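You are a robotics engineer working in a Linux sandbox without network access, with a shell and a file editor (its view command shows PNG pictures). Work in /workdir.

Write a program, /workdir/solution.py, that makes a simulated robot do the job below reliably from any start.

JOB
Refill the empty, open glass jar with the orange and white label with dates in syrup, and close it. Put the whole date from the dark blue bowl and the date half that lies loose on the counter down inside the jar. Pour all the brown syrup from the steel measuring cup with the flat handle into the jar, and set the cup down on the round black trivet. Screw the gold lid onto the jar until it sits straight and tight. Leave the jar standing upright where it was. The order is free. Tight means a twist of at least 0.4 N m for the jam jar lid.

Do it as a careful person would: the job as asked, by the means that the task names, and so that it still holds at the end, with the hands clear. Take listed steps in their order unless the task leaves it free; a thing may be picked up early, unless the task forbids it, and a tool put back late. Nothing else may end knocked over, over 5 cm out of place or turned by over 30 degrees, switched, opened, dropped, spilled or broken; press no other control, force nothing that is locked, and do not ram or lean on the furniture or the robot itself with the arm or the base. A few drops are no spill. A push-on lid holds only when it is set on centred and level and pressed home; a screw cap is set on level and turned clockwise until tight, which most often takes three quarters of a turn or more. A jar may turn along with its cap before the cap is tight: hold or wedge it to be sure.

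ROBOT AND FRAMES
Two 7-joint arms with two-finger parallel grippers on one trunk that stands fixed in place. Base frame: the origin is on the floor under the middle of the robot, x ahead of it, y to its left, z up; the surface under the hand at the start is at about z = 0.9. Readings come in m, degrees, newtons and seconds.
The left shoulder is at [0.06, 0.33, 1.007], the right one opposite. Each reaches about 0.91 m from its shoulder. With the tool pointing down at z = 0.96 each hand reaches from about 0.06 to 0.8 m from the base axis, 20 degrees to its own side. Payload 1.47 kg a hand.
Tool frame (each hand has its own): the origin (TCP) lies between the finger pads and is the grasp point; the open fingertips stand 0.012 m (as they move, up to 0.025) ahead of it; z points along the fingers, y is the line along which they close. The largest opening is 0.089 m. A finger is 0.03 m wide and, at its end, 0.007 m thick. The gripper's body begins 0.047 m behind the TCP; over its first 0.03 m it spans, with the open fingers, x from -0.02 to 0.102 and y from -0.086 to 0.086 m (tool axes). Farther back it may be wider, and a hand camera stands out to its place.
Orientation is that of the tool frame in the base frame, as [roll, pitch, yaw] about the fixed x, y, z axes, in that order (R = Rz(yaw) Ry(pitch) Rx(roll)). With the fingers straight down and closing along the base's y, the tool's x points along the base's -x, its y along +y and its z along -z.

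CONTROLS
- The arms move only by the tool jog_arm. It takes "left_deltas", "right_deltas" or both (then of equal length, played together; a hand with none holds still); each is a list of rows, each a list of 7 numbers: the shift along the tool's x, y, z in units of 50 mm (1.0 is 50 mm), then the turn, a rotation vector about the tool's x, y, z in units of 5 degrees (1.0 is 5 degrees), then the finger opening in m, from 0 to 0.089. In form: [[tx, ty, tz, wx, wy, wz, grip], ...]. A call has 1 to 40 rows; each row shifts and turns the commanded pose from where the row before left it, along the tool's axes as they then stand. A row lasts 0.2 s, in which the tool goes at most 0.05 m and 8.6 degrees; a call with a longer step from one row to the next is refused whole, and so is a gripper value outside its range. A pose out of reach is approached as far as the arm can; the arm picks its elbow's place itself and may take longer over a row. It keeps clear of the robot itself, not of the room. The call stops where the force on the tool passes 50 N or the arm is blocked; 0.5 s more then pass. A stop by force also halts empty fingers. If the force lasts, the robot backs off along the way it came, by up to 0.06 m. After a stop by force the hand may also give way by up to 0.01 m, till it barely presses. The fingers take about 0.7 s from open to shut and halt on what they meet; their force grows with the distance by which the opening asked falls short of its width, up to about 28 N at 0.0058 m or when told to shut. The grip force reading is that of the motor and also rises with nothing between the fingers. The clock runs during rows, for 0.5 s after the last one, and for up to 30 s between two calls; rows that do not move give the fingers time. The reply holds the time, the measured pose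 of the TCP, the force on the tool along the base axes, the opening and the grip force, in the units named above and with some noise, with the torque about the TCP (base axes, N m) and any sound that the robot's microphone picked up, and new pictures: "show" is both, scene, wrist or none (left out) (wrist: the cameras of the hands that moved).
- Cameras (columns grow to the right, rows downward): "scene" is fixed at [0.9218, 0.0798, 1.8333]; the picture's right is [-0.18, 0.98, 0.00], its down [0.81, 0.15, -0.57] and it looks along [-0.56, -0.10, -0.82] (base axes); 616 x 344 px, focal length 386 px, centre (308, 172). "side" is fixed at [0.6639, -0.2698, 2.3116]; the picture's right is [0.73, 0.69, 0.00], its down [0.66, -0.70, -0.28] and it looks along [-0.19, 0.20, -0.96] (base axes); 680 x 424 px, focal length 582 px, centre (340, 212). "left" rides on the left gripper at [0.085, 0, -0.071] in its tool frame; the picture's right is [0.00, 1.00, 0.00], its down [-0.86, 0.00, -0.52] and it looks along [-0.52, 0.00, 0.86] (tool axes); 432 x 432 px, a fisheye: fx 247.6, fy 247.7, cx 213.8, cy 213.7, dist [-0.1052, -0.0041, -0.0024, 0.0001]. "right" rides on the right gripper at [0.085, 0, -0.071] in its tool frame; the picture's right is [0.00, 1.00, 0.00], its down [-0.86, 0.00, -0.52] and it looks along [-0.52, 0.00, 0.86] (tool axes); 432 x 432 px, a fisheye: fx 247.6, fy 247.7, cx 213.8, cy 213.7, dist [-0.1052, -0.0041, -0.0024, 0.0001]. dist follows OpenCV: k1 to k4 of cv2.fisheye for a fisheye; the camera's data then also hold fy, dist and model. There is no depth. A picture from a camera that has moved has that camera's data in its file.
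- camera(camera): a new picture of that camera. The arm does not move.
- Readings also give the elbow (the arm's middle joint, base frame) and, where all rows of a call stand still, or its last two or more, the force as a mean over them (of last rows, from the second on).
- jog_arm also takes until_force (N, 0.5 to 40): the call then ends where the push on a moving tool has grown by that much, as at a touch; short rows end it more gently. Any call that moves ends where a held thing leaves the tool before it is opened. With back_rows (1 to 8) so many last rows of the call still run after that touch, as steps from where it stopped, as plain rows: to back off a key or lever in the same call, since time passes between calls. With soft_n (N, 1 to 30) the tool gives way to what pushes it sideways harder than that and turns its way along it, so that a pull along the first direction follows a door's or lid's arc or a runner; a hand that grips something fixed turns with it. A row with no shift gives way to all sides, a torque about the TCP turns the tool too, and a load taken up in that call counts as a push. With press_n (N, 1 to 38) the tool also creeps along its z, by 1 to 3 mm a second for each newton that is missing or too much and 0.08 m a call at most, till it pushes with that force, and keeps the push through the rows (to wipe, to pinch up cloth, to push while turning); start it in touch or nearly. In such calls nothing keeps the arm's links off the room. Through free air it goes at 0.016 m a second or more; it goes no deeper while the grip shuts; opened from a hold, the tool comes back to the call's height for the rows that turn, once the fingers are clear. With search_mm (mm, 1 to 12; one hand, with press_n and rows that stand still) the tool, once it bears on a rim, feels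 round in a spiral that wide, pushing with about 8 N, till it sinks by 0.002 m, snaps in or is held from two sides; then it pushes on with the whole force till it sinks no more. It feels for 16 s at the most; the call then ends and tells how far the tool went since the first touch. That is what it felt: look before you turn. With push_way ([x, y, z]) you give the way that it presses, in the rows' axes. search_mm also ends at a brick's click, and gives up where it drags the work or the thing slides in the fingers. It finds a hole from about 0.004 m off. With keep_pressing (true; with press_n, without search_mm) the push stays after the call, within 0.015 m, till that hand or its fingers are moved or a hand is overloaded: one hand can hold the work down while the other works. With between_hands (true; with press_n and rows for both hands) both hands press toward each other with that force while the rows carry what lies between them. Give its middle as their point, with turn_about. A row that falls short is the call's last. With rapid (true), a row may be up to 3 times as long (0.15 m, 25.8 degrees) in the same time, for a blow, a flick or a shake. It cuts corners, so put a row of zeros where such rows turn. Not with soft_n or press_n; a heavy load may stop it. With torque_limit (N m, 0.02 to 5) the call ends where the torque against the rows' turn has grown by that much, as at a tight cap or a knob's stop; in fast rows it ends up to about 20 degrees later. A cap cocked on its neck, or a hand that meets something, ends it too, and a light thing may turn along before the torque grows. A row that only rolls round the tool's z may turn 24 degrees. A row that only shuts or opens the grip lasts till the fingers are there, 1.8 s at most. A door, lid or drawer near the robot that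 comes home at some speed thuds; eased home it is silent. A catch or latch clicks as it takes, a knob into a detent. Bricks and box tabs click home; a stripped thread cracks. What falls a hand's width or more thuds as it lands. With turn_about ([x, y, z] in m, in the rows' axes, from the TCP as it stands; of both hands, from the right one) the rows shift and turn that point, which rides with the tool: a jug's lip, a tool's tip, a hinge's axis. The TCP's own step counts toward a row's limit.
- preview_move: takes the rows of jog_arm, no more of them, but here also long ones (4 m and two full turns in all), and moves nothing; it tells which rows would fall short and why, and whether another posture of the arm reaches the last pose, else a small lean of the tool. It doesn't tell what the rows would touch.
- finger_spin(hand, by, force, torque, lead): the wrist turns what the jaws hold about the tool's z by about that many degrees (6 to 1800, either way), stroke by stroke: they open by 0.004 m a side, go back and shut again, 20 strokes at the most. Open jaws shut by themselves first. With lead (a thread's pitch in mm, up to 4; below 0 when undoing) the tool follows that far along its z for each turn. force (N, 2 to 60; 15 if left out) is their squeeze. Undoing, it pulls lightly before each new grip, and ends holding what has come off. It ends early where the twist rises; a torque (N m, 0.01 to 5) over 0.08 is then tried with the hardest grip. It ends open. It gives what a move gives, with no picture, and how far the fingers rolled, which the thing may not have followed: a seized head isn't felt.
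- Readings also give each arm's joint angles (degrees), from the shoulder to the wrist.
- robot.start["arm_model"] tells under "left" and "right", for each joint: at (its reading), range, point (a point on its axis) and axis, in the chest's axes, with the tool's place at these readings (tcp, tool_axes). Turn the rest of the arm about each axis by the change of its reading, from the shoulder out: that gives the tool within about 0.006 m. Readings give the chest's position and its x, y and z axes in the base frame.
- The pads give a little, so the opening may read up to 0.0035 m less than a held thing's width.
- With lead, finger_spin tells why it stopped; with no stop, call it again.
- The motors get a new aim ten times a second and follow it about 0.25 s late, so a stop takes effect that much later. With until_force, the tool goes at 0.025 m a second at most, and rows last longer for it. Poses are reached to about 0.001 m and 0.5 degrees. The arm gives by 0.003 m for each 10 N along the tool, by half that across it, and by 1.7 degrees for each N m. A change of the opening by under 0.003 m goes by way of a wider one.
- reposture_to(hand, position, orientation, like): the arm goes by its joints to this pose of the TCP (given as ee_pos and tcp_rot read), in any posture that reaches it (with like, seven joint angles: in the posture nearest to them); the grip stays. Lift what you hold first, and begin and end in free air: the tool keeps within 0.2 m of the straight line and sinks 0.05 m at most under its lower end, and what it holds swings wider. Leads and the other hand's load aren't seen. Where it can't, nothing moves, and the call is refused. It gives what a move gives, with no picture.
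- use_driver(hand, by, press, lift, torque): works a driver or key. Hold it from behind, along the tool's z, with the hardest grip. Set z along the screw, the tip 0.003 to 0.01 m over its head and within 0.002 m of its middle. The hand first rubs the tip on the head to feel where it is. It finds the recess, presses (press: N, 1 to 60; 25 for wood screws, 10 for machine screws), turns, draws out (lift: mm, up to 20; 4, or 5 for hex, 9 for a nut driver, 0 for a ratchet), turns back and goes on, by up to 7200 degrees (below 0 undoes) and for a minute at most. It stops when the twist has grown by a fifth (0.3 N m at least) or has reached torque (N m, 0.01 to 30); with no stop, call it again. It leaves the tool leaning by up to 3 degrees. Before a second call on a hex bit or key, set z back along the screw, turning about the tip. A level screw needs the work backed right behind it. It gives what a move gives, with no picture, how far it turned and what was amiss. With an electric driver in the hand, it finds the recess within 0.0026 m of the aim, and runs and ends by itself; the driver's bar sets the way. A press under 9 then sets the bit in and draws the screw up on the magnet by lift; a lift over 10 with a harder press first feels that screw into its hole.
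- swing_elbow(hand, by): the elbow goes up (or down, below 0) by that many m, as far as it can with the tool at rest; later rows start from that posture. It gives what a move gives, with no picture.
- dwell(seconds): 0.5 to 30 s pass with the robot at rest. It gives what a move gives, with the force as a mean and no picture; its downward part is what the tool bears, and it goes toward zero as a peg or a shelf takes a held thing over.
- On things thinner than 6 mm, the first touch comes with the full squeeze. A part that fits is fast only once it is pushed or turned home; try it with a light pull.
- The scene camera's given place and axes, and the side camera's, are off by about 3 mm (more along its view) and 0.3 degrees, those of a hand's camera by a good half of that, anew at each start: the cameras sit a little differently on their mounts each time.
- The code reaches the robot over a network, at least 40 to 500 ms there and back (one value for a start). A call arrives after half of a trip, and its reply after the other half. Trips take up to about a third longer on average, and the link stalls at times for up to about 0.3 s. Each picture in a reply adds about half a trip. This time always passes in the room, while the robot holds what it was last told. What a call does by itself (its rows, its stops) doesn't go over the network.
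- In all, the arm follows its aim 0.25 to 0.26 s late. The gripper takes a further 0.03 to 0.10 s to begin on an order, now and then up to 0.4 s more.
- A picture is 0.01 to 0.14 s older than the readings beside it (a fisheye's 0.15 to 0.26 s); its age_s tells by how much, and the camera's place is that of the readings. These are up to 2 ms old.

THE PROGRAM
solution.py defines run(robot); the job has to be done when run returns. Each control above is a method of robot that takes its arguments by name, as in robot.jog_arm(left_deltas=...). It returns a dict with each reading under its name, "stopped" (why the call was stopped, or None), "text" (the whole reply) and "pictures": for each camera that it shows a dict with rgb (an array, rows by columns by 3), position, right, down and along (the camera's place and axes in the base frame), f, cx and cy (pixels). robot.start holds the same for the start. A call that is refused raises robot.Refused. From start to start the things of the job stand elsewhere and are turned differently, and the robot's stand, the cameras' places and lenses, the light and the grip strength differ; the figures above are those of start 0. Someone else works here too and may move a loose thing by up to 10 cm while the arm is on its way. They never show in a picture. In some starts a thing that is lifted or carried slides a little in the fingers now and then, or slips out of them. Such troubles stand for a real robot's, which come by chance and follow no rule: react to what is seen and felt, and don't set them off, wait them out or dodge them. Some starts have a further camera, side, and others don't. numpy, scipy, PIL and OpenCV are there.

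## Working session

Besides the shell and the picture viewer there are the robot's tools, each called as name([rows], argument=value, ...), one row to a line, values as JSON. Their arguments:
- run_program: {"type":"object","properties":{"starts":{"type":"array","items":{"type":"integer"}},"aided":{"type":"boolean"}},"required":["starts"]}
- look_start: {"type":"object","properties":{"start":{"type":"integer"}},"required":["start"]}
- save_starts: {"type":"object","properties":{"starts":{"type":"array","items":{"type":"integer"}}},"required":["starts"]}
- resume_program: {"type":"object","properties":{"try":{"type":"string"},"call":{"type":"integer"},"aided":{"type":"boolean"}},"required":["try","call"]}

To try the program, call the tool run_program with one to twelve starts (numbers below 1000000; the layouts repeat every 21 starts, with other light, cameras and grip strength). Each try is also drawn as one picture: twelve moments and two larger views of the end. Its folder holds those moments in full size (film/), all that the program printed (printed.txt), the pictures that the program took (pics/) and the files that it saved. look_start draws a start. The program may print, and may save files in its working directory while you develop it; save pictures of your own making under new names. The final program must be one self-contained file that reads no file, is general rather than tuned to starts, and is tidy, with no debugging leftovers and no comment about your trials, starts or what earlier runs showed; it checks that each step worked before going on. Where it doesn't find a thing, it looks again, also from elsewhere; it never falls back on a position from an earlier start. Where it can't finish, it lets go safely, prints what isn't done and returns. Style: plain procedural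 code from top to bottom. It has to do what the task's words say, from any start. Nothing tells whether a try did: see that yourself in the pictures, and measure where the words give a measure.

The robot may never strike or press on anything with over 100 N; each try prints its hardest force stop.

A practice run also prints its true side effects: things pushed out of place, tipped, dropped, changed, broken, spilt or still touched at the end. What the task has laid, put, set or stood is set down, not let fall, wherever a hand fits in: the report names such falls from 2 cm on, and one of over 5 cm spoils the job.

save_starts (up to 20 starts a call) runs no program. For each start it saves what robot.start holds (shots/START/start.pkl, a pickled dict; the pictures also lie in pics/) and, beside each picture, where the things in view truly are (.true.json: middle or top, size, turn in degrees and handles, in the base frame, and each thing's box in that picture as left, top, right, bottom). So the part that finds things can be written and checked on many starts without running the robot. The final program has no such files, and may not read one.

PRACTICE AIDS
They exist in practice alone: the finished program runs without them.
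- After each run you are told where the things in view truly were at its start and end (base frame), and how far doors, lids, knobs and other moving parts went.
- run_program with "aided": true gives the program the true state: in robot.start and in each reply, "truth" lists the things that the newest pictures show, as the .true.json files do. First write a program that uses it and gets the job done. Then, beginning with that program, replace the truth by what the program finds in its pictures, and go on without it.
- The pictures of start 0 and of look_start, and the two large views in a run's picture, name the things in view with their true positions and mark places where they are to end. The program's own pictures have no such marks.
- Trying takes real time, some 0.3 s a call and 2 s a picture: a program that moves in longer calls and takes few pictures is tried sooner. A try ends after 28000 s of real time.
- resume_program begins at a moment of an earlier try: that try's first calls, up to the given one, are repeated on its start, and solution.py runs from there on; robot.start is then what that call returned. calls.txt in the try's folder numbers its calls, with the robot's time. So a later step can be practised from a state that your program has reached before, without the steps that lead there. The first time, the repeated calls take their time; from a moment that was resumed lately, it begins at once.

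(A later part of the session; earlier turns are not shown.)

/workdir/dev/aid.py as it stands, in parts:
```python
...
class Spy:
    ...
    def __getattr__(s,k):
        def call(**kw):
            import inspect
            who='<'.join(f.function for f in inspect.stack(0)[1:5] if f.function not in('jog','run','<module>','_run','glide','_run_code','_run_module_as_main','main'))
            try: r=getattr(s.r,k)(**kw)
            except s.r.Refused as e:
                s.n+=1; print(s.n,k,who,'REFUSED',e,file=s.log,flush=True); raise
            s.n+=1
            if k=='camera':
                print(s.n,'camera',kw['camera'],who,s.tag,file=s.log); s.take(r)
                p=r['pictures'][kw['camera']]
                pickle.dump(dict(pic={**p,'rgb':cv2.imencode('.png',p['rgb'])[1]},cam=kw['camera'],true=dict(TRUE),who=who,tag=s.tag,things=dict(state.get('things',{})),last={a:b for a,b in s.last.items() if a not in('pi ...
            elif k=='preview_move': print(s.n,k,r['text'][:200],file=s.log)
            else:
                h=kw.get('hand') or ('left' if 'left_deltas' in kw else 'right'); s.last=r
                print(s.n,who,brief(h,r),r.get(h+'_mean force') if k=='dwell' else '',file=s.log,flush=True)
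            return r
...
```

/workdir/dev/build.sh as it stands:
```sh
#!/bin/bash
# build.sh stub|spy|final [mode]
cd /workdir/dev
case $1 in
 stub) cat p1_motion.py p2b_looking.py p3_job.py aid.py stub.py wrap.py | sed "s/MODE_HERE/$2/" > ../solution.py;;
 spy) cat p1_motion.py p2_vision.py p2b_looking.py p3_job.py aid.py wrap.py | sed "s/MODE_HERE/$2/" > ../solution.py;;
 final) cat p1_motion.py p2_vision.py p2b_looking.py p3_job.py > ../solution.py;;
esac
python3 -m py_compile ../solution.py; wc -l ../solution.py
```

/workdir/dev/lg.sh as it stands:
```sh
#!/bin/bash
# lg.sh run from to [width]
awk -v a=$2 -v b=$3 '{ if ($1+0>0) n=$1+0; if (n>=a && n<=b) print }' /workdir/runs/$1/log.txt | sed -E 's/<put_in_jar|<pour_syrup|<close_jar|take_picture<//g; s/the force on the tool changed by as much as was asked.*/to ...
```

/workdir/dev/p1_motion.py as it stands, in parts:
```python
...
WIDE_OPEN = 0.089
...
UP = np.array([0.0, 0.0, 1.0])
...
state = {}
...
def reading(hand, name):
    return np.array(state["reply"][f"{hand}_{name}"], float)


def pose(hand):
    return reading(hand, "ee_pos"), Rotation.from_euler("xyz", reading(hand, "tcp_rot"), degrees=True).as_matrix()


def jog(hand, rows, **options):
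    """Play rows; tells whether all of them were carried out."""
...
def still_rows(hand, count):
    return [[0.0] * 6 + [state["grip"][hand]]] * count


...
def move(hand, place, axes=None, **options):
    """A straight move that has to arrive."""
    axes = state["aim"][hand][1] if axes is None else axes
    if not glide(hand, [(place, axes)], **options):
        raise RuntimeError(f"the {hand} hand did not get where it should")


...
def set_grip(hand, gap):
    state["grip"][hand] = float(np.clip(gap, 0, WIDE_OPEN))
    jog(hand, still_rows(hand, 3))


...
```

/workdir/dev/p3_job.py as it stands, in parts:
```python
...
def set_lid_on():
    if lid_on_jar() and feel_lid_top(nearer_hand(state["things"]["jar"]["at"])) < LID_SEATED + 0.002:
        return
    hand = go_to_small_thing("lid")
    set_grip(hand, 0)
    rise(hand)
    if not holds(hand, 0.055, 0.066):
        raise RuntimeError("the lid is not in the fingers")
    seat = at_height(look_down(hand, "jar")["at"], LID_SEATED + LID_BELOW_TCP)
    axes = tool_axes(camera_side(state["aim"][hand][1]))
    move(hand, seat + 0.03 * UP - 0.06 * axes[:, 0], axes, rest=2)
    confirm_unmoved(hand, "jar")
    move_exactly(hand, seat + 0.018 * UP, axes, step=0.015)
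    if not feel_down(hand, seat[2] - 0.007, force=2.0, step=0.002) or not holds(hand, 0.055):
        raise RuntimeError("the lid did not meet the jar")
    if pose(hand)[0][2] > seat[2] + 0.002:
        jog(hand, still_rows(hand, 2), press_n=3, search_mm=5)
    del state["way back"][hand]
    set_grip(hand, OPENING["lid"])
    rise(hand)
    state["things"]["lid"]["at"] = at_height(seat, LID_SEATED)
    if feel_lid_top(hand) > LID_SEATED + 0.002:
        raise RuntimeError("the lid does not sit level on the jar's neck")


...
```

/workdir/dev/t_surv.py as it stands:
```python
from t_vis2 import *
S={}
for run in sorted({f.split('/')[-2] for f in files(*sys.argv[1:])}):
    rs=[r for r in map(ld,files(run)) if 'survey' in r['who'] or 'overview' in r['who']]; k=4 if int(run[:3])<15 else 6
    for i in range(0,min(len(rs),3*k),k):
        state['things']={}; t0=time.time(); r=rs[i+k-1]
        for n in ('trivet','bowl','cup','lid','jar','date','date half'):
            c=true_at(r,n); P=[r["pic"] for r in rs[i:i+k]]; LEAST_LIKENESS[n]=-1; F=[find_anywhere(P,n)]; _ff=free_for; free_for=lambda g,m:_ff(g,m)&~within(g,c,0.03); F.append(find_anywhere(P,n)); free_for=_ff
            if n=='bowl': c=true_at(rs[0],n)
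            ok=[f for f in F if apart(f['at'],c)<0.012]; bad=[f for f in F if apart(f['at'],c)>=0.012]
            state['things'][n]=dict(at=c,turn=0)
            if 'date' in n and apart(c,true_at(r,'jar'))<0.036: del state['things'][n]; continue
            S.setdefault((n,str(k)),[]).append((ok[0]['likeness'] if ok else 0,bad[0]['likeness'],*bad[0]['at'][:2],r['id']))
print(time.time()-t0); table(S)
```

```bash
cd /workdir/runs; for r in 019_start*; do echo $r; grep -E "> (contents|syrup|lidtop)" $r/log.txt | tr -s ' \n' ' '; grep -c "since the first touch" $r/log.txt; grep -o "heard[^|]*" $r/log.txt | tr '\n' ';'; done; grep ">" 019_start10/log.txt | cut -c1-90 | tr -s ' ' | paste - - 
```

```text
019_start1
 > contents 0.07 > contents 0.26 > contents 0.26 > contents 0.87 > syrup 0.0 > lidtop 1.0095 > lidtop 1.0067 0
heard: thud ;019_start10
 > contents 0.09 > contents 0.37 > contents 0.42 > contents 0.9 > syrup 0.0 > lidtop 1.0095 > lidtop 1.0066 1
heard: thud ;019_start4
 > contents 0.11 > contents 0.42 > contents 0.46 > contents 0.87 > syrup 0.0 > lidtop 1.0097 > lidtop 1.0066 0
heard: thud ;019_start9
 > contents 0.12 > contents 0.39 > contents 0.39 > contents 0.79 > syrup 0.0 > lidtop 1.0095 > lidtop 1.0067 0
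heard: thud ;1 swing<<genexpr><travel<park r t4.6 p[0.3296 -0.5003 1.2370] r[-179.9 10.1 -90.1] F[-1 0 	2 swing<<genexpr><travel<overview l t8.4 p[0.4395 0.2901 1.2102] r[-179.8 -23.8 -0.1] F[-1
5 swing<<genexpr><travel<overview l t11.9 p[0.2598 0.0198 1.2102] r[-180.0 -10.3 -0.2] F[1	8 swing<<genexpr><travel<overview l t15.1 p[0.2699 0.2403 1.2098] r[-180.0 -10.0 0.1] F[0 
11 swing<<genexpr><travel<park l t18.9 p[0.3298 0.5000 1.2371] r[179.9 10.0 90.1] F[-0 -1 	12 swing<<genexpr><travel<overview r t20.7 p[0.4396 -0.2894 1.2103] r[179.8 -23.9 0.1] F[0
15 swing<<genexpr><travel<overview r t24.6 p[0.4606 -0.0219 1.2104] r[179.9 -23.7 0.1] F[0	18 swing<<genexpr><travel<overview r t28.5 p[0.2697 -0.2404 1.2106] r[-179.7 -10.3 -0.2] F
 > any trivet [0.342 0.208 0.918] 0 0.68 [ 3. -3. 0.]	 > any bowl [ 0.696 -0.01 0.938] 0 0.7 [ 3. -2. 0.]
 > any cup [ 0.364 -0.378 0.952] 26 0.46 [ 4.7 -4.3 0. ]	 > any lid [ 0.342 -0.05 0.914] 0 0.68 [2. 0. 0.]
 > any jar [ 0.472 -0.036 1.003] 0 0.36 [ 3. -3. 0.]	 > any date [ 0.696 -0.01 0.925] 90 1.0 [ 3. -2. 0.]
 > any date half [0.494 0.076 0.911] 45 0.46 [ 4. -2. 0.]	21 swing<<genexpr><travel<camera_over r t43.4 p[0.2726 -0.0010 1.0747] r[-180.0 0.1 -35.2]
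 > near lid [ 0.3427 -0.0518 0.914 ] 0 0.84 [ 2.7 -1.8 0. ]	24 swing<<genexpr><travel<camera_over r t49.8 p[0.3915 -0.1216 1.0747] r[179.8 -0.1 124.7]
 > near lid [ 0.3378 -0.0474 0.914 ] 0 0.84 [-2.2 2.6 0. ]	27 swing<<genexpr><travel<park r t55.3 p[0.3297 -0.5004 1.2368] r[-179.9 10.0 -89.8] F[-0 
28 swing<<genexpr><travel<camera_over l t59.2 p[0.3968 0.0140 1.0745] r[179.7 0.2 -133.5] 	 > near lid [ 0.3378 -0.0485 0.914 ] 0 0.84 [-2.2 1.5 0. ]
31 swing<<genexpr><travel<camera_over l t65.5 p[0.2610 -0.0863 1.0751] r[-179.8 -0.1 26.5]	 > near lid [ 0.3414 -0.0516 0.914 ] 0 0.84 [ 1.4 -1.6 0. ]
34 swing<<genexpr><travel<camera_over l t69.7 p[0.4321 0.0148 1.0751] r[-179.8 0.0 44.7] F	 > near date half [0.49 0.078 0.911] 15 0.67 [0. 0. 0.]
37 swing<<genexpr><travel<go_to_small_thing l t74.0 p[0.4900 0.0781 1.0746] r[-179.8 0.1 1	 > near date half [0.49 0.078 0.911] 45 0.65 [0. 0. 0.]
49 swing<<genexpr><travel<camera_over l t95.6 p[0.4082 0.0203 1.0747] r[180.0 0.1 -41.7] F	 > near jar [ 0.4695 -0.0331 1.003 ] 0 0.66 [ 0.5 -0.1 0. ]
 > contents 0.09	 > near jar [ 0.4692 -0.033 1.003 ] 0 0.56 [0.2 0. 0. ]
59 swing<<genexpr><travel<camera_over l t110.4 p[0.4056 0.0233 1.0750] r[-179.8 -0.2 -41.6	 > near jar [ 0.4691 -0.033 1.003 ] 0 0.64 [0.1 0. 0. ]
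 > contents 0.37	62 swing<<genexpr><travel<park l t115.0 p[0.3291 0.5001 1.2372] r[179.9 10.1 90.1] F[0 -0 
63 swing<<genexpr><travel<camera_over r t118.0 p[0.5266 -0.2916 1.2562] r[-175.8 -9.4 -1.4	64 swing<<genexpr><travel<camera_over r t120.4 p[0.7261 -0.0843 1.0782] r[157.9 -10.5 91.6
 > near date [ 0.693 -0.01 0.925] 90 1.18 [ 0. -2. 0.]	67 swing<<genexpr><travel<go_to_small_thing r t124.5 p[0.6912 -0.0110 1.0752] r[166.6 -6.6
 > near date [ 0.693 -0.012 0.925] 90 1.12 [ 0. -4. 0.]	78 swing<<genexpr><travel<camera_over r t145.3 p[0.4000 -0.0832 1.0746] r[179.8 0.1 35.9] 
 > near jar [ 0.4686 -0.0333 1.003 ] 0 0.71 [-0.4 -0.3 0. ]	 > contents 0.42
 > near jar [ 0.4697 -0.0333 1.003 ] 0 0.64 [ 0.7 -0.3 0. ]	89 swing<<genexpr><travel<camera_over r t162.1 p[0.4006 -0.0826 1.0744] r[-179.9 0.0 35.9]
 > near jar [ 0.4687 -0.0336 1.003 ] 0 0.69 [-0.3 -0.6 0. ]	 > contents 0.9
92 swing<<genexpr><travel<camera_over r t168.0 p[0.4006 -0.0827 1.0748] r[-179.9 -0.1 35.9	 > near jar [ 0.4687 -0.0336 1.003 ] 0 0.68 [-0.3 -0.6 0. ]
95 swing<<genexpr><travel<camera_over r t173.5 p[0.4410 -0.3402 1.0748] r[179.8 0.2 -154.0	 > near cup [ 0.3598 -0.373 0.952 ] 24 0.67 [0.5 0.7 0. ]
98 swing<<genexpr><travel<take_cup r t179.8 p[0.3595 -0.3734 1.0796] r[179.9 -20.0 -131.2]	 > near cup [ 0.3604 -0.372 0.952 ] 24 0.63 [1.1 1.6 0. ]
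 > near jar [ 0.4693 -0.0325 1.003 ] 0 0.65 [0.3 0.5 0. ]	 > syrup 0.0
 > near trivet [0.339 0.211 0.918] 0 0.55 [0. 0. 0.]	121 swing<<genexpr><travel<park r t256.4 p[0.3288 -0.5005 1.2377] r[-179.7 10.0 -90.0] F[-
122 swing<<genexpr><travel<camera_over l t259.6 p[0.2873 0.2825 1.0747] r[-179.9 -0.1 -56.	 > near cup [0.3379 0.2114 0.97 ] 122 0.59 [-0.1 1.3 0. ]
125 swing<<genexpr><travel<camera_over l t264.0 p[0.2748 0.0012 1.0755] r[-179.8 -0.1 -38.	 > near lid [ 0.3401 -0.0499 0.914 ] 0 0.83 [0.1 0.1 0. ]
128 swing<<genexpr><travel<go_to_small_thing l t267.3 p[0.3403 -0.0497 1.0752] r[-179.9 0.	 > near lid [ 0.3397 -0.0508 0.914 ] 0 0.69 [-0.3 -0.8 0. ]
136 swing<<genexpr><travel<camera_over l t282.2 p[0.4057 0.0232 1.0747] r[-179.8 0.1 -41.6	 > near jar [ 0.4694 -0.0331 1.003 ] 0 0.68 [ 0.4 -0.1 0. ]
 > near jar [ 0.4699 -0.0338 1.003 ] 0 0.58 [ 0.9 -0.8 0. ]	147 swing<<genexpr><travel<camera_over l t314.8 p[0.4056 0.0239 1.0747] r[180.0 -0.1 -41.6
 > near lid [ 0.4669 -0.0371 1.01 ] 0 0.63 [-0.1 -0.1 1. ]	 > lidtop 1.0095
155 swing<<genexpr><travel<park l t329.6 p[0.3297 0.5005 1.2371] r[179.9 9.9 90.2] F[-0 0 	156 swing<<genexpr><travel<camera_over r t332.4 p[0.3981 -0.0864 1.0749] r[179.9 0.0 35.7]
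 > near lid [ 0.467 -0.0375 1.0095] 0 0.66 [ 0. -0.5 0.5]	159 swing<<genexpr><travel<park r t336.6 p[0.3301 -0.5002 1.2376] r[-179.8 10.1 -90.2] F[1
160 swing<<genexpr><travel<camera_over l t339.5 p[0.3835 -0.0234 1.0754] r[180.0 0.0 -9.8]	 > near lid [ 0.4668 -0.0372 1.0095] 0 0.64 [-0.2 -0.2 0.5]
163 swing<<genexpr><travel<hold_jar l t344.2 p[0.4472 -0.0336 1.0748] r[-180.0 -75.9 -10.1	 > near lid [ 0.4648 -0.0369 1.0095] 0 0.69 [-2.2 0.1 0.5]
172 swing<<genexpr><travel<screw_lid_tight r t361.3 p[0.4668 -0.0370 1.1248] r[179.8 0.0 -	207 swing<<genexpr><travel<park r t434.4 p[0.3297 -0.4997 1.2368] r[-179.7 9.9 -90.1] F[0 
211 swing<<genexpr><travel<park l t442.7 p[0.3298 0.4999 1.2379] r[179.8 9.7 90.1] F[-1 -1	212 swing<<genexpr><travel<camera_over r t445.4 p[0.3974 -0.0861 1.0746] r[179.7 0.1 35.8]
 > near lid [ 0.4669 -0.0371 1.0095] 0 0.51 [-0.1 -0.1 2.5]	 > lidtop 1.0066
220 swing<<genexpr><travel<park r t461.0 p[0.3301 -0.5002 1.2372] r[-179.9 10.0 -89.9] F[0	
```

View /workdir/runs/019_start10/film.png

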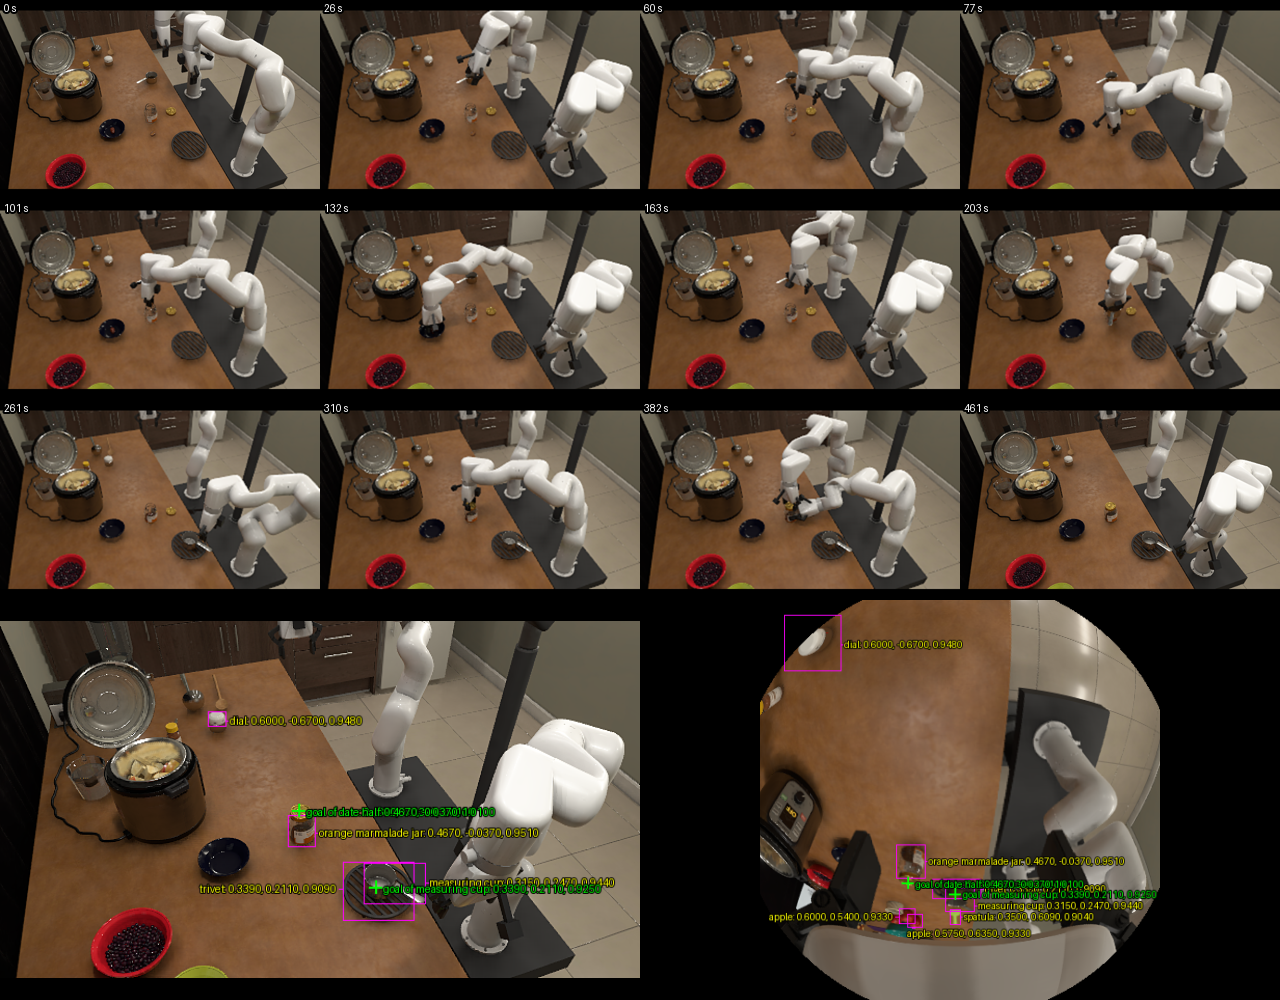

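```bash
cd /workdir/dev; sed -i "s/not in('jog',/not in('<genexpr>','attempt','jog',/" aid.py; ./lg.sh 019_start10 115 120 110; ./lg.sh 019_start10 140 146 260; cat > e10.py <<'E'
def run(robot):
    h='right'; state.update(robot=robot, reply=robot.start, things={}, grip={h:0.0}); state['aim']={h:pose(h)}
    move(h,pose(h)[0]+0.015*UP); set_grip(h,WIDE_OPEN); move(h,pose(h)[0]+0.05*UP); robot.dwell(seconds=2)
E
cat p1_motion.py e10.py > ../solution.py
```

```text
115 carry<set_cup_on_trivet r t243.8 p[0.3350 0.2139 1.0766] r[-179.9 -19.9 -31.1] F[0 -0 -1] T[0.00 -0.01 -0.
116 camera right confirm_unmoved<set_cup_on_trivet<attempt 
      # cup [0.312, 0.249, 1.052] 123.0 3
   > near trivet [0.339 0.211 0.918] 0 0.55 [0. 0. 0.]
117 carry<set_cup_on_trivet r t246.9 p[0.3364 0.2138 0.9850] r[-179.9 -19.9 -31.1] F[0 0 -1] T[-0.03 -0.02 0.0
118 feel_down<set_cup_on_trivet r t250.1 p[0.3365 0.2130 0.9682] r[-179.9 -19.9 -31.1] F[1 -0 0] T[0.02 0.03 0
119 set_grip<set_cup_on_trivet<attempt r t251.7 p[0.3365 0.2130 0.9682] r[-179.9 -19.9 -31.1] F[0 0 -1] T[0.01
120 rise<set_cup_on_trivet r t253.7 p[0.3354 0.2127 1.0751] r[-179.9 -19.8 -31.1] F[-0 -1 -0] T[-0.07 0.01 -0.
140 camera left confirm_unmoved<set_lid_on<screw_lid_tight 
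      # lid [0.424, 0.006, 1.032] -93.0 0
   > near jar [ 0.4699 -0.0338  1.003 ] 0 0.58 [ 0.9 -0.8  0. ]
141 move<move_exactly l t288.1 p[0.4694 -0.0337 1.0365] r[-179.8 0.0 -41.6] F[-0 -0 1] T[0.01 0.02 0.02] g0.0601 28.2 q[44 14 -2 88 0 78 -0]  
142 move<move_exactly l t289.6 p[0.4690 -0.0336 1.0354] r[-179.8 0.1 -41.6] F[-0 1 0] T[0.00 0.03 0.02] g0.0601 27.9 q[44 14 -2 88 0 78 -0]  
143 feel_down<set_lid_on l t291.6 p[0.4696 -0.0324 1.0263] r[-179.8 0.1 -41.6] F[-0 1 0] T[0.04 0.01 -0.03] g0.0601 27.5 q[44 14 -2 90 0 76 -0] stopped in row 7 (left hand): touch
144 set_lid_on<screw_lid_tight<attempt l t310.0 p[0.4666 -0.0371 1.0188] r[-179.9 -0.1 -41.6] F[1 0 3] T[-0.06 -0.08 0.01] g0.0601 27.6 q[43 14 -1 91 0 75 0] the left tool went since the first touch: [-0.0025, -0.005, 0.0] 
145 set_grip<set_lid_on<screw_lid_tight l t311.6 p[0.4665 -0.0370 1.0174] r[180.0 -0.1 -41.6] F[0 -0 -0] T[0.00 0.00 0.01] g0.0764 0.0 q[43 14 -1 92 0 75 0]  
146 rise<set_lid_on l t313.2 p[0.4653 -0.0365 1.0724] r[180.0 -0.1 -41.6] F[0 -1 0] T[0.00 0.01 0.03] g0.0764 0.1 q[43 14 -1 82 0 84 0]  
```

resume_program(try="019_start10", call=117)

```text
start 10: the program ran to its end; ended at 254 s after 4 calls; force stops 0; side effects: none; picture: runs/020_start10/film.png
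truly, at the start (base frame, m): date middle [0.693, -0.008, 0.916], turned -90.0 degrees; orange marmalade jar middle [0.469, -0.033, 0.951], turned -125.0 degrees; date half middle [0.49, 0.078, 0.906], turned -149.0 degrees; measuring cup middle [0.399, -0.356, 0.926], turned 24.0 degrees; trivet middle [0.339, 0.211, 0.909], turned 110.0 degrees; jam jar lid middle [0.34, -0.05, 0.907], turned -90.0 degrees; pressure key middle [0.709, -0.287, 1.053], slid to -0.0 (shut 0.0, open 0.002); steam key middle [0.709, -0.287, 1.032], slid to -0.0 (shut 0.0, open 0.002)
truly, at the end (base frame, m): date middle [0.467, -0.051, 0.922], turned 163.0 degrees; orange marmalade jar middle [0.469, -0.033, 0.951], turned -125.0 degrees; date half middle [0.475, -0.023, 0.921], turned 114.0 degrees; measuring cup middle [0.31, 0.233, 0.944], turned 133.0 degrees; trivet middle [0.339, 0.211, 0.909], turned 110.0 degrees; jam jar lid middle [0.34, -0.05, 0.907], turned -90.0 degrees; spatula middle [0.35, 0.609, 0.904], turned -90.0 degrees; apple middle [0.6, 0.54, 0.933], turned -40.0 degrees; oats dish middle [0.645, 0.45, 0.923], turned -90.0 degrees; apple middle [0.575, 0.635, 0.933], turned 10.0 degrees; date bowl middle [0.694, -0.008, 0.919], turned -90.0 degrees; top left drawer unit drawer middle [0.477, 0.53, 0.771], slid to 0.0 (shut 0.0, open 0.475)
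truly, parts that move: pressure key slides from 0 (shut) to 2 (open) mm: -0 at the start, -0 to -0 on the way, -0 at the end; steam key slides from 0 (shut) to 2 (open) mm: -0 at the start, -0 to -0 on the way, -0 at the end; dial turns from 0 (shut) to 355 (open) degrees: 0 at the start, 0 to 0 on the way, 0 at the end; minutes dial turns from 0 (shut) to 270 (open) degrees: 0 at the start, 0 to 0 on the way, 0 at the end; top left drawer unit drawer slides from 0 (shut) to 475 (open) mm: 0 at the start, 0 to 0 on the way, 0 at the end
```

```bash
cd /workdir/dev; sed -i 's/0.015\*UP/0.055*UP/' e10.py; sed -i 's/+0.05\*UP/+0.02*UP/' e10.py; cat p1_motion.py e10.py > ../solution.py
```

```text
(no output)
```

resume_program(try="019_start10", call=117)

```text
start 10: the program ran to its end; ended at 254 s after 4 calls; force stops 0; side effects: measuring cup tipped; measuring cup on the floor; measuring cup was dropped, not set down; picture: runs/021_start10/film.png
truly, at the start (base frame, m): date middle [0.693, -0.008, 0.916], turned -90.0 degrees; orange marmalade jar middle [0.469, -0.033, 0.951], turned -125.0 degrees; date half middle [0.49, 0.078, 0.906], turned -149.0 degrees; measuring cup middle [0.399, -0.356, 0.926], turned 24.0 degrees; trivet middle [0.339, 0.211, 0.909], turned 110.0 degrees; jam jar lid middle [0.34, -0.05, 0.907], turned -90.0 degrees; pressure key middle [0.709, -0.287, 1.053], slid to -0.0 (shut 0.0, open 0.002); steam key middle [0.709, -0.287, 1.032], slid to -0.0 (shut 0.0, open 0.002)
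truly, at the end (base frame, m): date middle [0.467, -0.051, 0.922], turned 163.0 degrees; orange marmalade jar middle [0.469, -0.033, 0.951], turned -125.0 degrees; date half middle [0.475, -0.024, 0.921], turned 114.0 degrees; measuring cup middle [0.24, 0.172, 0.026], turned 117.0 degrees; trivet middle [0.339, 0.211, 0.909], turned 110.0 degrees; jam jar lid middle [0.34, -0.05, 0.907], turned -90.0 degrees; spatula middle [0.35, 0.609, 0.904], turned -90.0 degrees; apple middle [0.6, 0.54, 0.933], turned -40.0 degrees; apple middle [0.575, 0.635, 0.933], turned 10.0 degrees; oats dish middle [0.645, 0.45, 0.923], turned -90.0 degrees; date bowl middle [0.694, -0.008, 0.919], turned -90.0 degrees
truly, parts that move: pressure key slides from 0 (shut) to 2 (open) mm: -0 at the start, -0 to -0 on the way, -0 at the end; steam key slides from 0 (shut) to 2 (open) mm: -0 at the start, -0 to -0 on the way, -0 at the end
```

```bash
cd /workdir/dev; ./lg.sh 019_start10 84 87 130; cat > e10.py <<'E'
def run(robot):
    h='right'; state.update(robot=robot, reply=robot.start, things={}); state['aim']={h:pose(h)}; state['grip']={h:float(reading(h,'finger_gap'))-0.0034}
    move(h,pose(h)[0]+0.06*UP); print(reading(h,'finger_gap'),reading(h,'gripper_force')); set_grip(h,0.032); robot.dwell(seconds=2)
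E
cat p1_motion.py e10.py > ../solution.py
```

```text
84 move<move_exactly r t152.5 p[0.4684 -0.0330 1.0417] r[-179.9 -0.1 35.9] F[-0 0 0] T[0.00 0.01 0.01] g0.0222 5.8 q[35 5 1 99 0 7
85 feel_down<release_in_mouth r t154.9 p[0.4674 -0.0329 1.0292] r[-179.9 -0.1 35.9] F[-0 -1 0] T[0.02 -0.03 -0.01] g0.0222 6.2 q[3
86 set_grip<release_in_mouth r t156.5 p[0.4675 -0.0330 1.0293] r[-179.9 -0.1 35.9] F[1 0 0] T[0.00 0.01 0.00] g0.0285 0.1 q[35 5 1
87 rise<release_in_mouth r t158.1 p[0.4683 -0.0335 1.0747] r[-179.9 -0.1 35.9] F[0 -0 0] T[-0.02 -0.02 0.00] g0.0285 0.1 q[34 5 2 
```

resume_program(try="019_start10", call=84)

```text
start 10: the program ran to its end; ended at 159 s after 3 calls; force stops 0; side effects: none; picture: runs/022_start10/film.png
truly, at the start (base frame, m): date middle [0.693, -0.008, 0.916], turned -90.0 degrees; orange marmalade jar middle [0.469, -0.033, 0.951], turned -125.0 degrees; date half middle [0.49, 0.078, 0.906], turned -149.0 degrees; measuring cup middle [0.399, -0.356, 0.926], turned 24.0 degrees; trivet middle [0.339, 0.211, 0.909], turned 110.0 degrees; jam jar lid middle [0.34, -0.05, 0.907], turned -90.0 degrees; pressure key middle [0.709, -0.287, 1.053], slid to -0.0 (shut 0.0, open 0.002); steam key middle [0.709, -0.287, 1.032], slid to -0.0 (shut 0.0, open 0.002)
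truly, at the end (base frame, m): date middle [0.455, -0.045, 0.924], turned 60.0 degrees; orange marmalade jar middle [0.469, -0.033, 0.951], turned -125.0 degrees; date half middle [0.482, -0.024, 0.91], turned 127.0 degrees; measuring cup middle [0.399, -0.356, 0.926], turned 24.0 degrees; trivet middle [0.339, 0.211, 0.909], turned 110.0 degrees; jam jar lid middle [0.34, -0.05, 0.907], turned -90.0 degrees; date bowl middle [0.694, -0.008, 0.919], turned -90.0 degrees; spatula middle [0.35, 0.609, 0.904], turned -90.0 degrees; stop key middle [0.704, -0.279, 1.004], slid to -0.0 (shut 0.0, open 0.002); apple piece middle [0.779, -0.271, 1.057], turned 125.0 degrees; minutes dial middle [0.712, -0.317, 0.976], turned to 0.0 degrees (shut 0.0, open 270.0); apple middle [0.6, 0.54, 0.933], turned -40.0 degrees; apple middle [0.575, 0.635, 0.933], turned 10.0 degrees; apple piece middle [0.789, -0.295, 1.041], turned 90.0 degrees; apple piece middle [0.822, -0.257, 1.047], turned -59.0 degrees; inner pot middle [0.828, -0.248, 1.056], turned -60.0 degrees
truly, parts that move: pressure key slides from 0 (shut) to 2 (open) mm: -0 at the start, -0 to -0 on the way, -0 at the end; steam key slides from 0 (shut) to 2 (open) mm: -0 at the start, -0 to -0 on the way, -0 at the end; dial turns from 0 (shut) to 355 (open) degrees: 0 at the start, 0 to 0 on the way, 0 at the end; minutes dial turns from 0 (shut) to 270 (open) degrees: 0 at the start, 0 to 0 on the way, 0 at the end; stop key slides from 0 (shut) to 2 (open) mm: -0 at the start, -0 to -0 on the way, -0 at the end
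0.0221 6.9
```

```bash
cd /workdir/dev
python3 - <<'E'
s=open('p3_job.py').read()
s=s.replace('''    if pose(hand)[0][2] > seat[2] + 0.002:
        jog(hand, still_rows(hand, 2), press_n=3, search_mm=5)
''','''    for feeling in ({}, {"search_mm": 5}):
        if pose(hand)[0][2] > seat[2] + 0.002:
            jog(hand, still_rows(hand, 10), press_n=3, **feeling)
''')
open('p3_job.py','w').write(s)
s=open('t_surv.py').read()
s=s.replace("free_for=lambda","V.free_for=lambda").replace("; free_for=_ff","; V.free_for=_ff").replace("S={}","S={}; import t_vis2 as V")
open('t_surv.py','w').write(s)
E
./build.sh spy drop
```

```text
1272 ../solution.py
```

run_program(starts=[11,13,14,15], aided=true)

```text
start 11: the program ran to its end; ended at 496 s after 297 calls; force stops 0; side effects: date half on the floor; picture: runs/023_start11/film.png
truly, at the start (base frame, m): date middle [0.693, -0.008, 0.916], turned -90.0 degrees; orange marmalade jar middle [0.375, 0.1, 0.951], turned 42.0 degrees; date half middle [0.504, 0.027, 0.906], turned 156.0 degrees; measuring cup middle [0.387, -0.356, 0.926], turned -117.0 degrees; trivet middle [0.44, 0.316, 0.909], turned -59.0 degrees; jam jar lid middle [0.34, -0.05, 0.907], turned -90.0 degrees
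truly, at the end (base frame, m): date middle [0.693, -0.008, 0.916], turned -90.0 degrees; orange marmalade jar middle [0.375, 0.1, 0.951], turned 42.0 degrees; date half middle [-0.072, 0.282, 0.006], turned 141.0 degrees; measuring cup middle [0.387, -0.356, 0.926], turned -117.0 degrees; trivet middle [0.44, 0.316, 0.909], turned -59.0 degrees; spatula middle [0.35, 0.609, 0.904], turned -90.0 degrees; apple middle [0.6, 0.54, 0.933], turned -40.0 degrees; apple middle [0.575, 0.635, 0.933], turned 10.0 degrees; dial middle [0.6, -0.67, 0.948], turned to 0.0 degrees (shut 0.0, open 355.0)
truly, parts that move: dial turns from 0 (shut) to 355 (open) degrees: 0 at the start, 0 to 0 on the way, 0 at the end; minutes dial turns from 0 (shut) to 270 (open) degrees: 0 at the start, 0 to 0 on the way, 0 at the end; pressure key slides from 0 (shut) to 2 (open) mm: -0 at the start, -0 to -0 on the way, -0 at the end; steam key slides from 0 (shut) to 2 (open) mm: -0 at the start, -0 to -0 on the way, -0 at the end; stop key slides from 0 (shut) to 2 (open) mm: -0 at the start, -0 to -0 on the way, -0 at the end; simmer key slides from 0 (shut) to 2 (open) mm: -0 at the start, -0 to -0 on the way, -0 at the end; warm key slides from 0 (shut) to 2 (open) mm: -0 at the start, -0 to -0 on the way, -0 at the end; start key slides from 0 (shut) to 2 (open) mm: -0 at the start, -0 to -0 on the way, -0 at the end
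dropped ('put_in_jar', 'date half')
At 98 s: the date half slipped out.
At 150 s: the date half has moved.
At 268 s: the date half has moved.
At 380 s: the date half does not show in the jar.
At 487 s: the date half does not show in the jar.
Not done: putting the date half in the jar, putting the whole date in the jar, pouring the syrup, setting the cup on the trivet, screwing the lid on.

start 13: the program ran to its end; ended at 549 s after 346 calls; force stops 0; side effects: none; picture: runs/023_start13/film.png
truly, at the start (base frame, m): date middle [0.693, -0.058, 0.916], turned -90.0 degrees; orange marmalade jar middle [0.466, -0.157, 0.951], turned 54.0 degrees; date half middle [0.459, 0.284, 0.906], turned -134.0 degrees; measuring cup middle [0.427, -0.308, 0.926], turned -39.0 degrees; trivet middle [0.369, 0.133, 0.909], turned -81.0 degrees; jam jar lid middle [0.34, -0.1, 0.907], turned -90.0 degrees; pressure key middle [0.709, -0.336, 1.053], slid to -0.0 (shut 0.0, open 0.002)
truly, at the end (base frame, m): date middle [0.693, -0.058, 0.916], turned -90.0 degrees; orange marmalade jar middle [0.466, -0.157, 0.951], turned 54.0 degrees; date half middle [0.423, -0.134, 0.906], turned 40.0 degrees; measuring cup middle [0.427, -0.308, 0.926], turned -39.0 degrees; trivet middle [0.369, 0.133, 0.909], turned -81.0 degrees; spatula middle [0.35, 0.559, 0.904], turned -90.0 degrees; apple middle [0.575, 0.585, 0.933], turned 10.0 degrees; apple middle [0.6, 0.49, 0.933], turned -40.0 degrees
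truly, parts that move: pressure key slides from 0 (shut) to 2 (open) mm: -0 at the start, -0 to -0 on the way, -0 at the end; steam key slides from 0 (shut) to 2 (open) mm: -0 at the start, -0 to -0 on the way, -0 at the end; minutes dial turns from 0 (shut) to 270 (open) degrees: 0 at the start, 0 to 0 on the way, 0 at the end; stop key slides from 0 (shut) to 2 (open) mm: -0 at the start, -0 to -0 on the way, -0 at the end; simmer key slides from 0 (shut) to 2 (open) mm: -0 at the start, -0 to -0 on the way, -0 at the end; warm key slides from 0 (shut) to 2 (open) mm: -0 at the start, -0 to -0 on the way, -0 at the end
dropped ('put_in_jar', 'date half')
At 88 s: the date half slipped out.
At 204 s: no hand can get at the date half.
At 317 s: no hand can get at the date half.
At 429 s: no hand can get at the date half.
At 542 s: no hand can get at the date half.
Not done: putting the date half in the jar, putting the whole date in the jar, pouring the syrup, setting the cup on the trivet, screwing the lid on.

start 14: the program ran to its end; ended at 615 s after 372 calls; force stops 0; side effects: none; picture: runs/023_start14/film.png
truly, at the start (base frame, m): date middle [0.743, -0.108, 0.916], turned -90.0 degrees; orange marmalade jar middle [0.526, 0.0, 0.951], turned -64.0 degrees; date half middle [0.336, -0.061, 0.906], turned 107.0 degrees; measuring cup middle [0.378, -0.334, 0.926], turned -148.0 degrees; trivet middle [0.516, 0.212, 0.909], turned 172.0 degrees; jam jar lid middle [0.39, -0.15, 0.907], turned -90.0 degrees
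truly, at the end (base frame, m): date middle [0.539, 0.003, 0.914], turned 111.0 degrees; orange marmalade jar middle [0.528, -0.002, 0.951], turned -65.0 degrees; date half middle [0.521, -0.009, 0.909], turned -43.0 degrees; measuring cup middle [0.471, 0.203, 0.944], turned -178.0 degrees; trivet middle [0.516, 0.212, 0.909], turned 172.0 degrees; spatula middle [0.4, 0.509, 0.904], turned -90.0 degrees; apple middle [0.625, 0.535, 0.933], turned 10.0 degrees; apple middle [0.65, 0.44, 0.933], turned -40.0 degrees
truly, parts that move: pressure key slides from 0 (shut) to 2 (open) mm: -0 at the start, -0 to -0 on the way, -0 at the end; steam key slides from 0 (shut) to 2 (open) mm: -0 at the start, -0 to -0 on the way, -0 at the end; stop key slides from 0 (shut) to 2 (open) mm: -0 at the start, -0 to -0 on the way, -0 at the end; simmer key slides from 0 (shut) to 2 (open) mm: -0 at the start, -0 to -0 on the way, -0 at the end; minutes dial turns from 0 (shut) to 270 (open) degrees: 0 at the start, 0 to 0 on the way, 0 at the end; warm key slides from 0 (shut) to 2 (open) mm: -0 at the start, -0 to -0 on the way, -0 at the end; start key slides from 0 (shut) to 2 (open) mm: -0 at the start, -0 to -0 on the way, -0 at the end; pantry cupboard door turns from 0 (shut) to 108 (open) degrees: 0 at the start, 0 to 0 on the way, 0 at the end
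dropped ('put_in_jar', 'date half')
At 92 s: the date half slipped out.
dropped ('put_in_jar', 'date')
At 212 s: the date slipped out.
dropped ('set_lid_on', None)
At 410 s: the lid is not in the fingers.
At 459 s: the fingers met something beside the lid.
At 509 s: the fingers met something beside the lid.
At 558 s: the fingers met something beside the lid.
At 605 s: the fingers met something beside the lid.
Not done: screwing the lid on.

start 15: the program ran to its end; ended at 609 s after 400 calls; force stops 0; side effects: date on the floor; picture: runs/023_start15/film.png
truly, at the start (base frame, m): date middle [0.693, -0.108, 0.916], turned -90.0 degrees; orange marmalade jar middle [0.335, 0.011, 0.951], turned -97.0 degrees; date half middle [0.479, 0.025, 0.906], turned -69.0 degrees; measuring cup middle [0.485, -0.462, 0.926], turned -34.0 degrees; trivet middle [0.417, 0.214, 0.909], turned -54.0 degrees; jam jar lid middle [0.34, -0.15, 0.907], turned -90.0 degrees
truly, at the end (base frame, m): date middle [0.265, 0.118, 0.01], turned 147.0 degrees; orange marmalade jar middle [0.335, 0.011, 0.951], turned -97.0 degrees; date half middle [0.323, 0.02, 0.909], turned 46.0 degrees; measuring cup middle [0.485, -0.462, 0.926], turned -34.0 degrees; trivet middle [0.417, 0.214, 0.909], turned -54.0 degrees; spatula middle [0.35, 0.509, 0.904], turned -90.0 degrees; apple middle [0.575, 0.535, 0.933], turned 10.0 degrees; apple middle [0.6, 0.44, 0.933], turned -40.0 degrees; pressure key middle [0.709, -0.387, 1.053], slid to -0.0 (shut 0.0, open 0.002); steam key middle [0.709, -0.387, 1.032], slid to -0.0 (shut 0.0, open 0.002)
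truly, parts that move: pressure key slides from 0 (shut) to 2 (open) mm: -0 at the start, -0 to -0 on the way, -0 at the end; minutes dial turns from 0 (shut) to 270 (open) degrees: 0 at the start, 0 to 0 on the way, 0 at the end; steam key slides from 0 (shut) to 2 (open) mm: -0 at the start, -0 to -0 on the way, -0 at the end; stop key slides from 0 (shut) to 2 (open) mm: -0 at the start, -0 to -0 on the way, -0 at the end; simmer key slides from 0 (shut) to 2 (open) mm: -0 at the start, -0 to -0 on the way, -0 at the end; warm key slides from 0 (shut) to 2 (open) mm: -0 at the start, -0 to -0 on the way, -0 at the end; top left drawer unit drawer slides from 0 (shut) to 475 (open) mm: 0 at the start, 0 to 0 on the way, 0 at the end; start key slides from 0 (shut) to 2 (open) mm: -0 at the start, -0 to -0 on the way, -0 at the end
dropped ('put_in_jar', 'date half')
At 97 s: the date half slipped out.
dropped ('put_in_jar', 'date')
At 214 s: the date slipped out.
At 311 s: the date does not show in the jar.
At 409 s: the date does not show in the jar.
At 507 s: the date does not show in the jar.
At 601 s: the date does not show in the jar.
Not done: putting the whole date in the jar, pouring the syrup, setting the cup on the trivet, screwing the lid on.
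```

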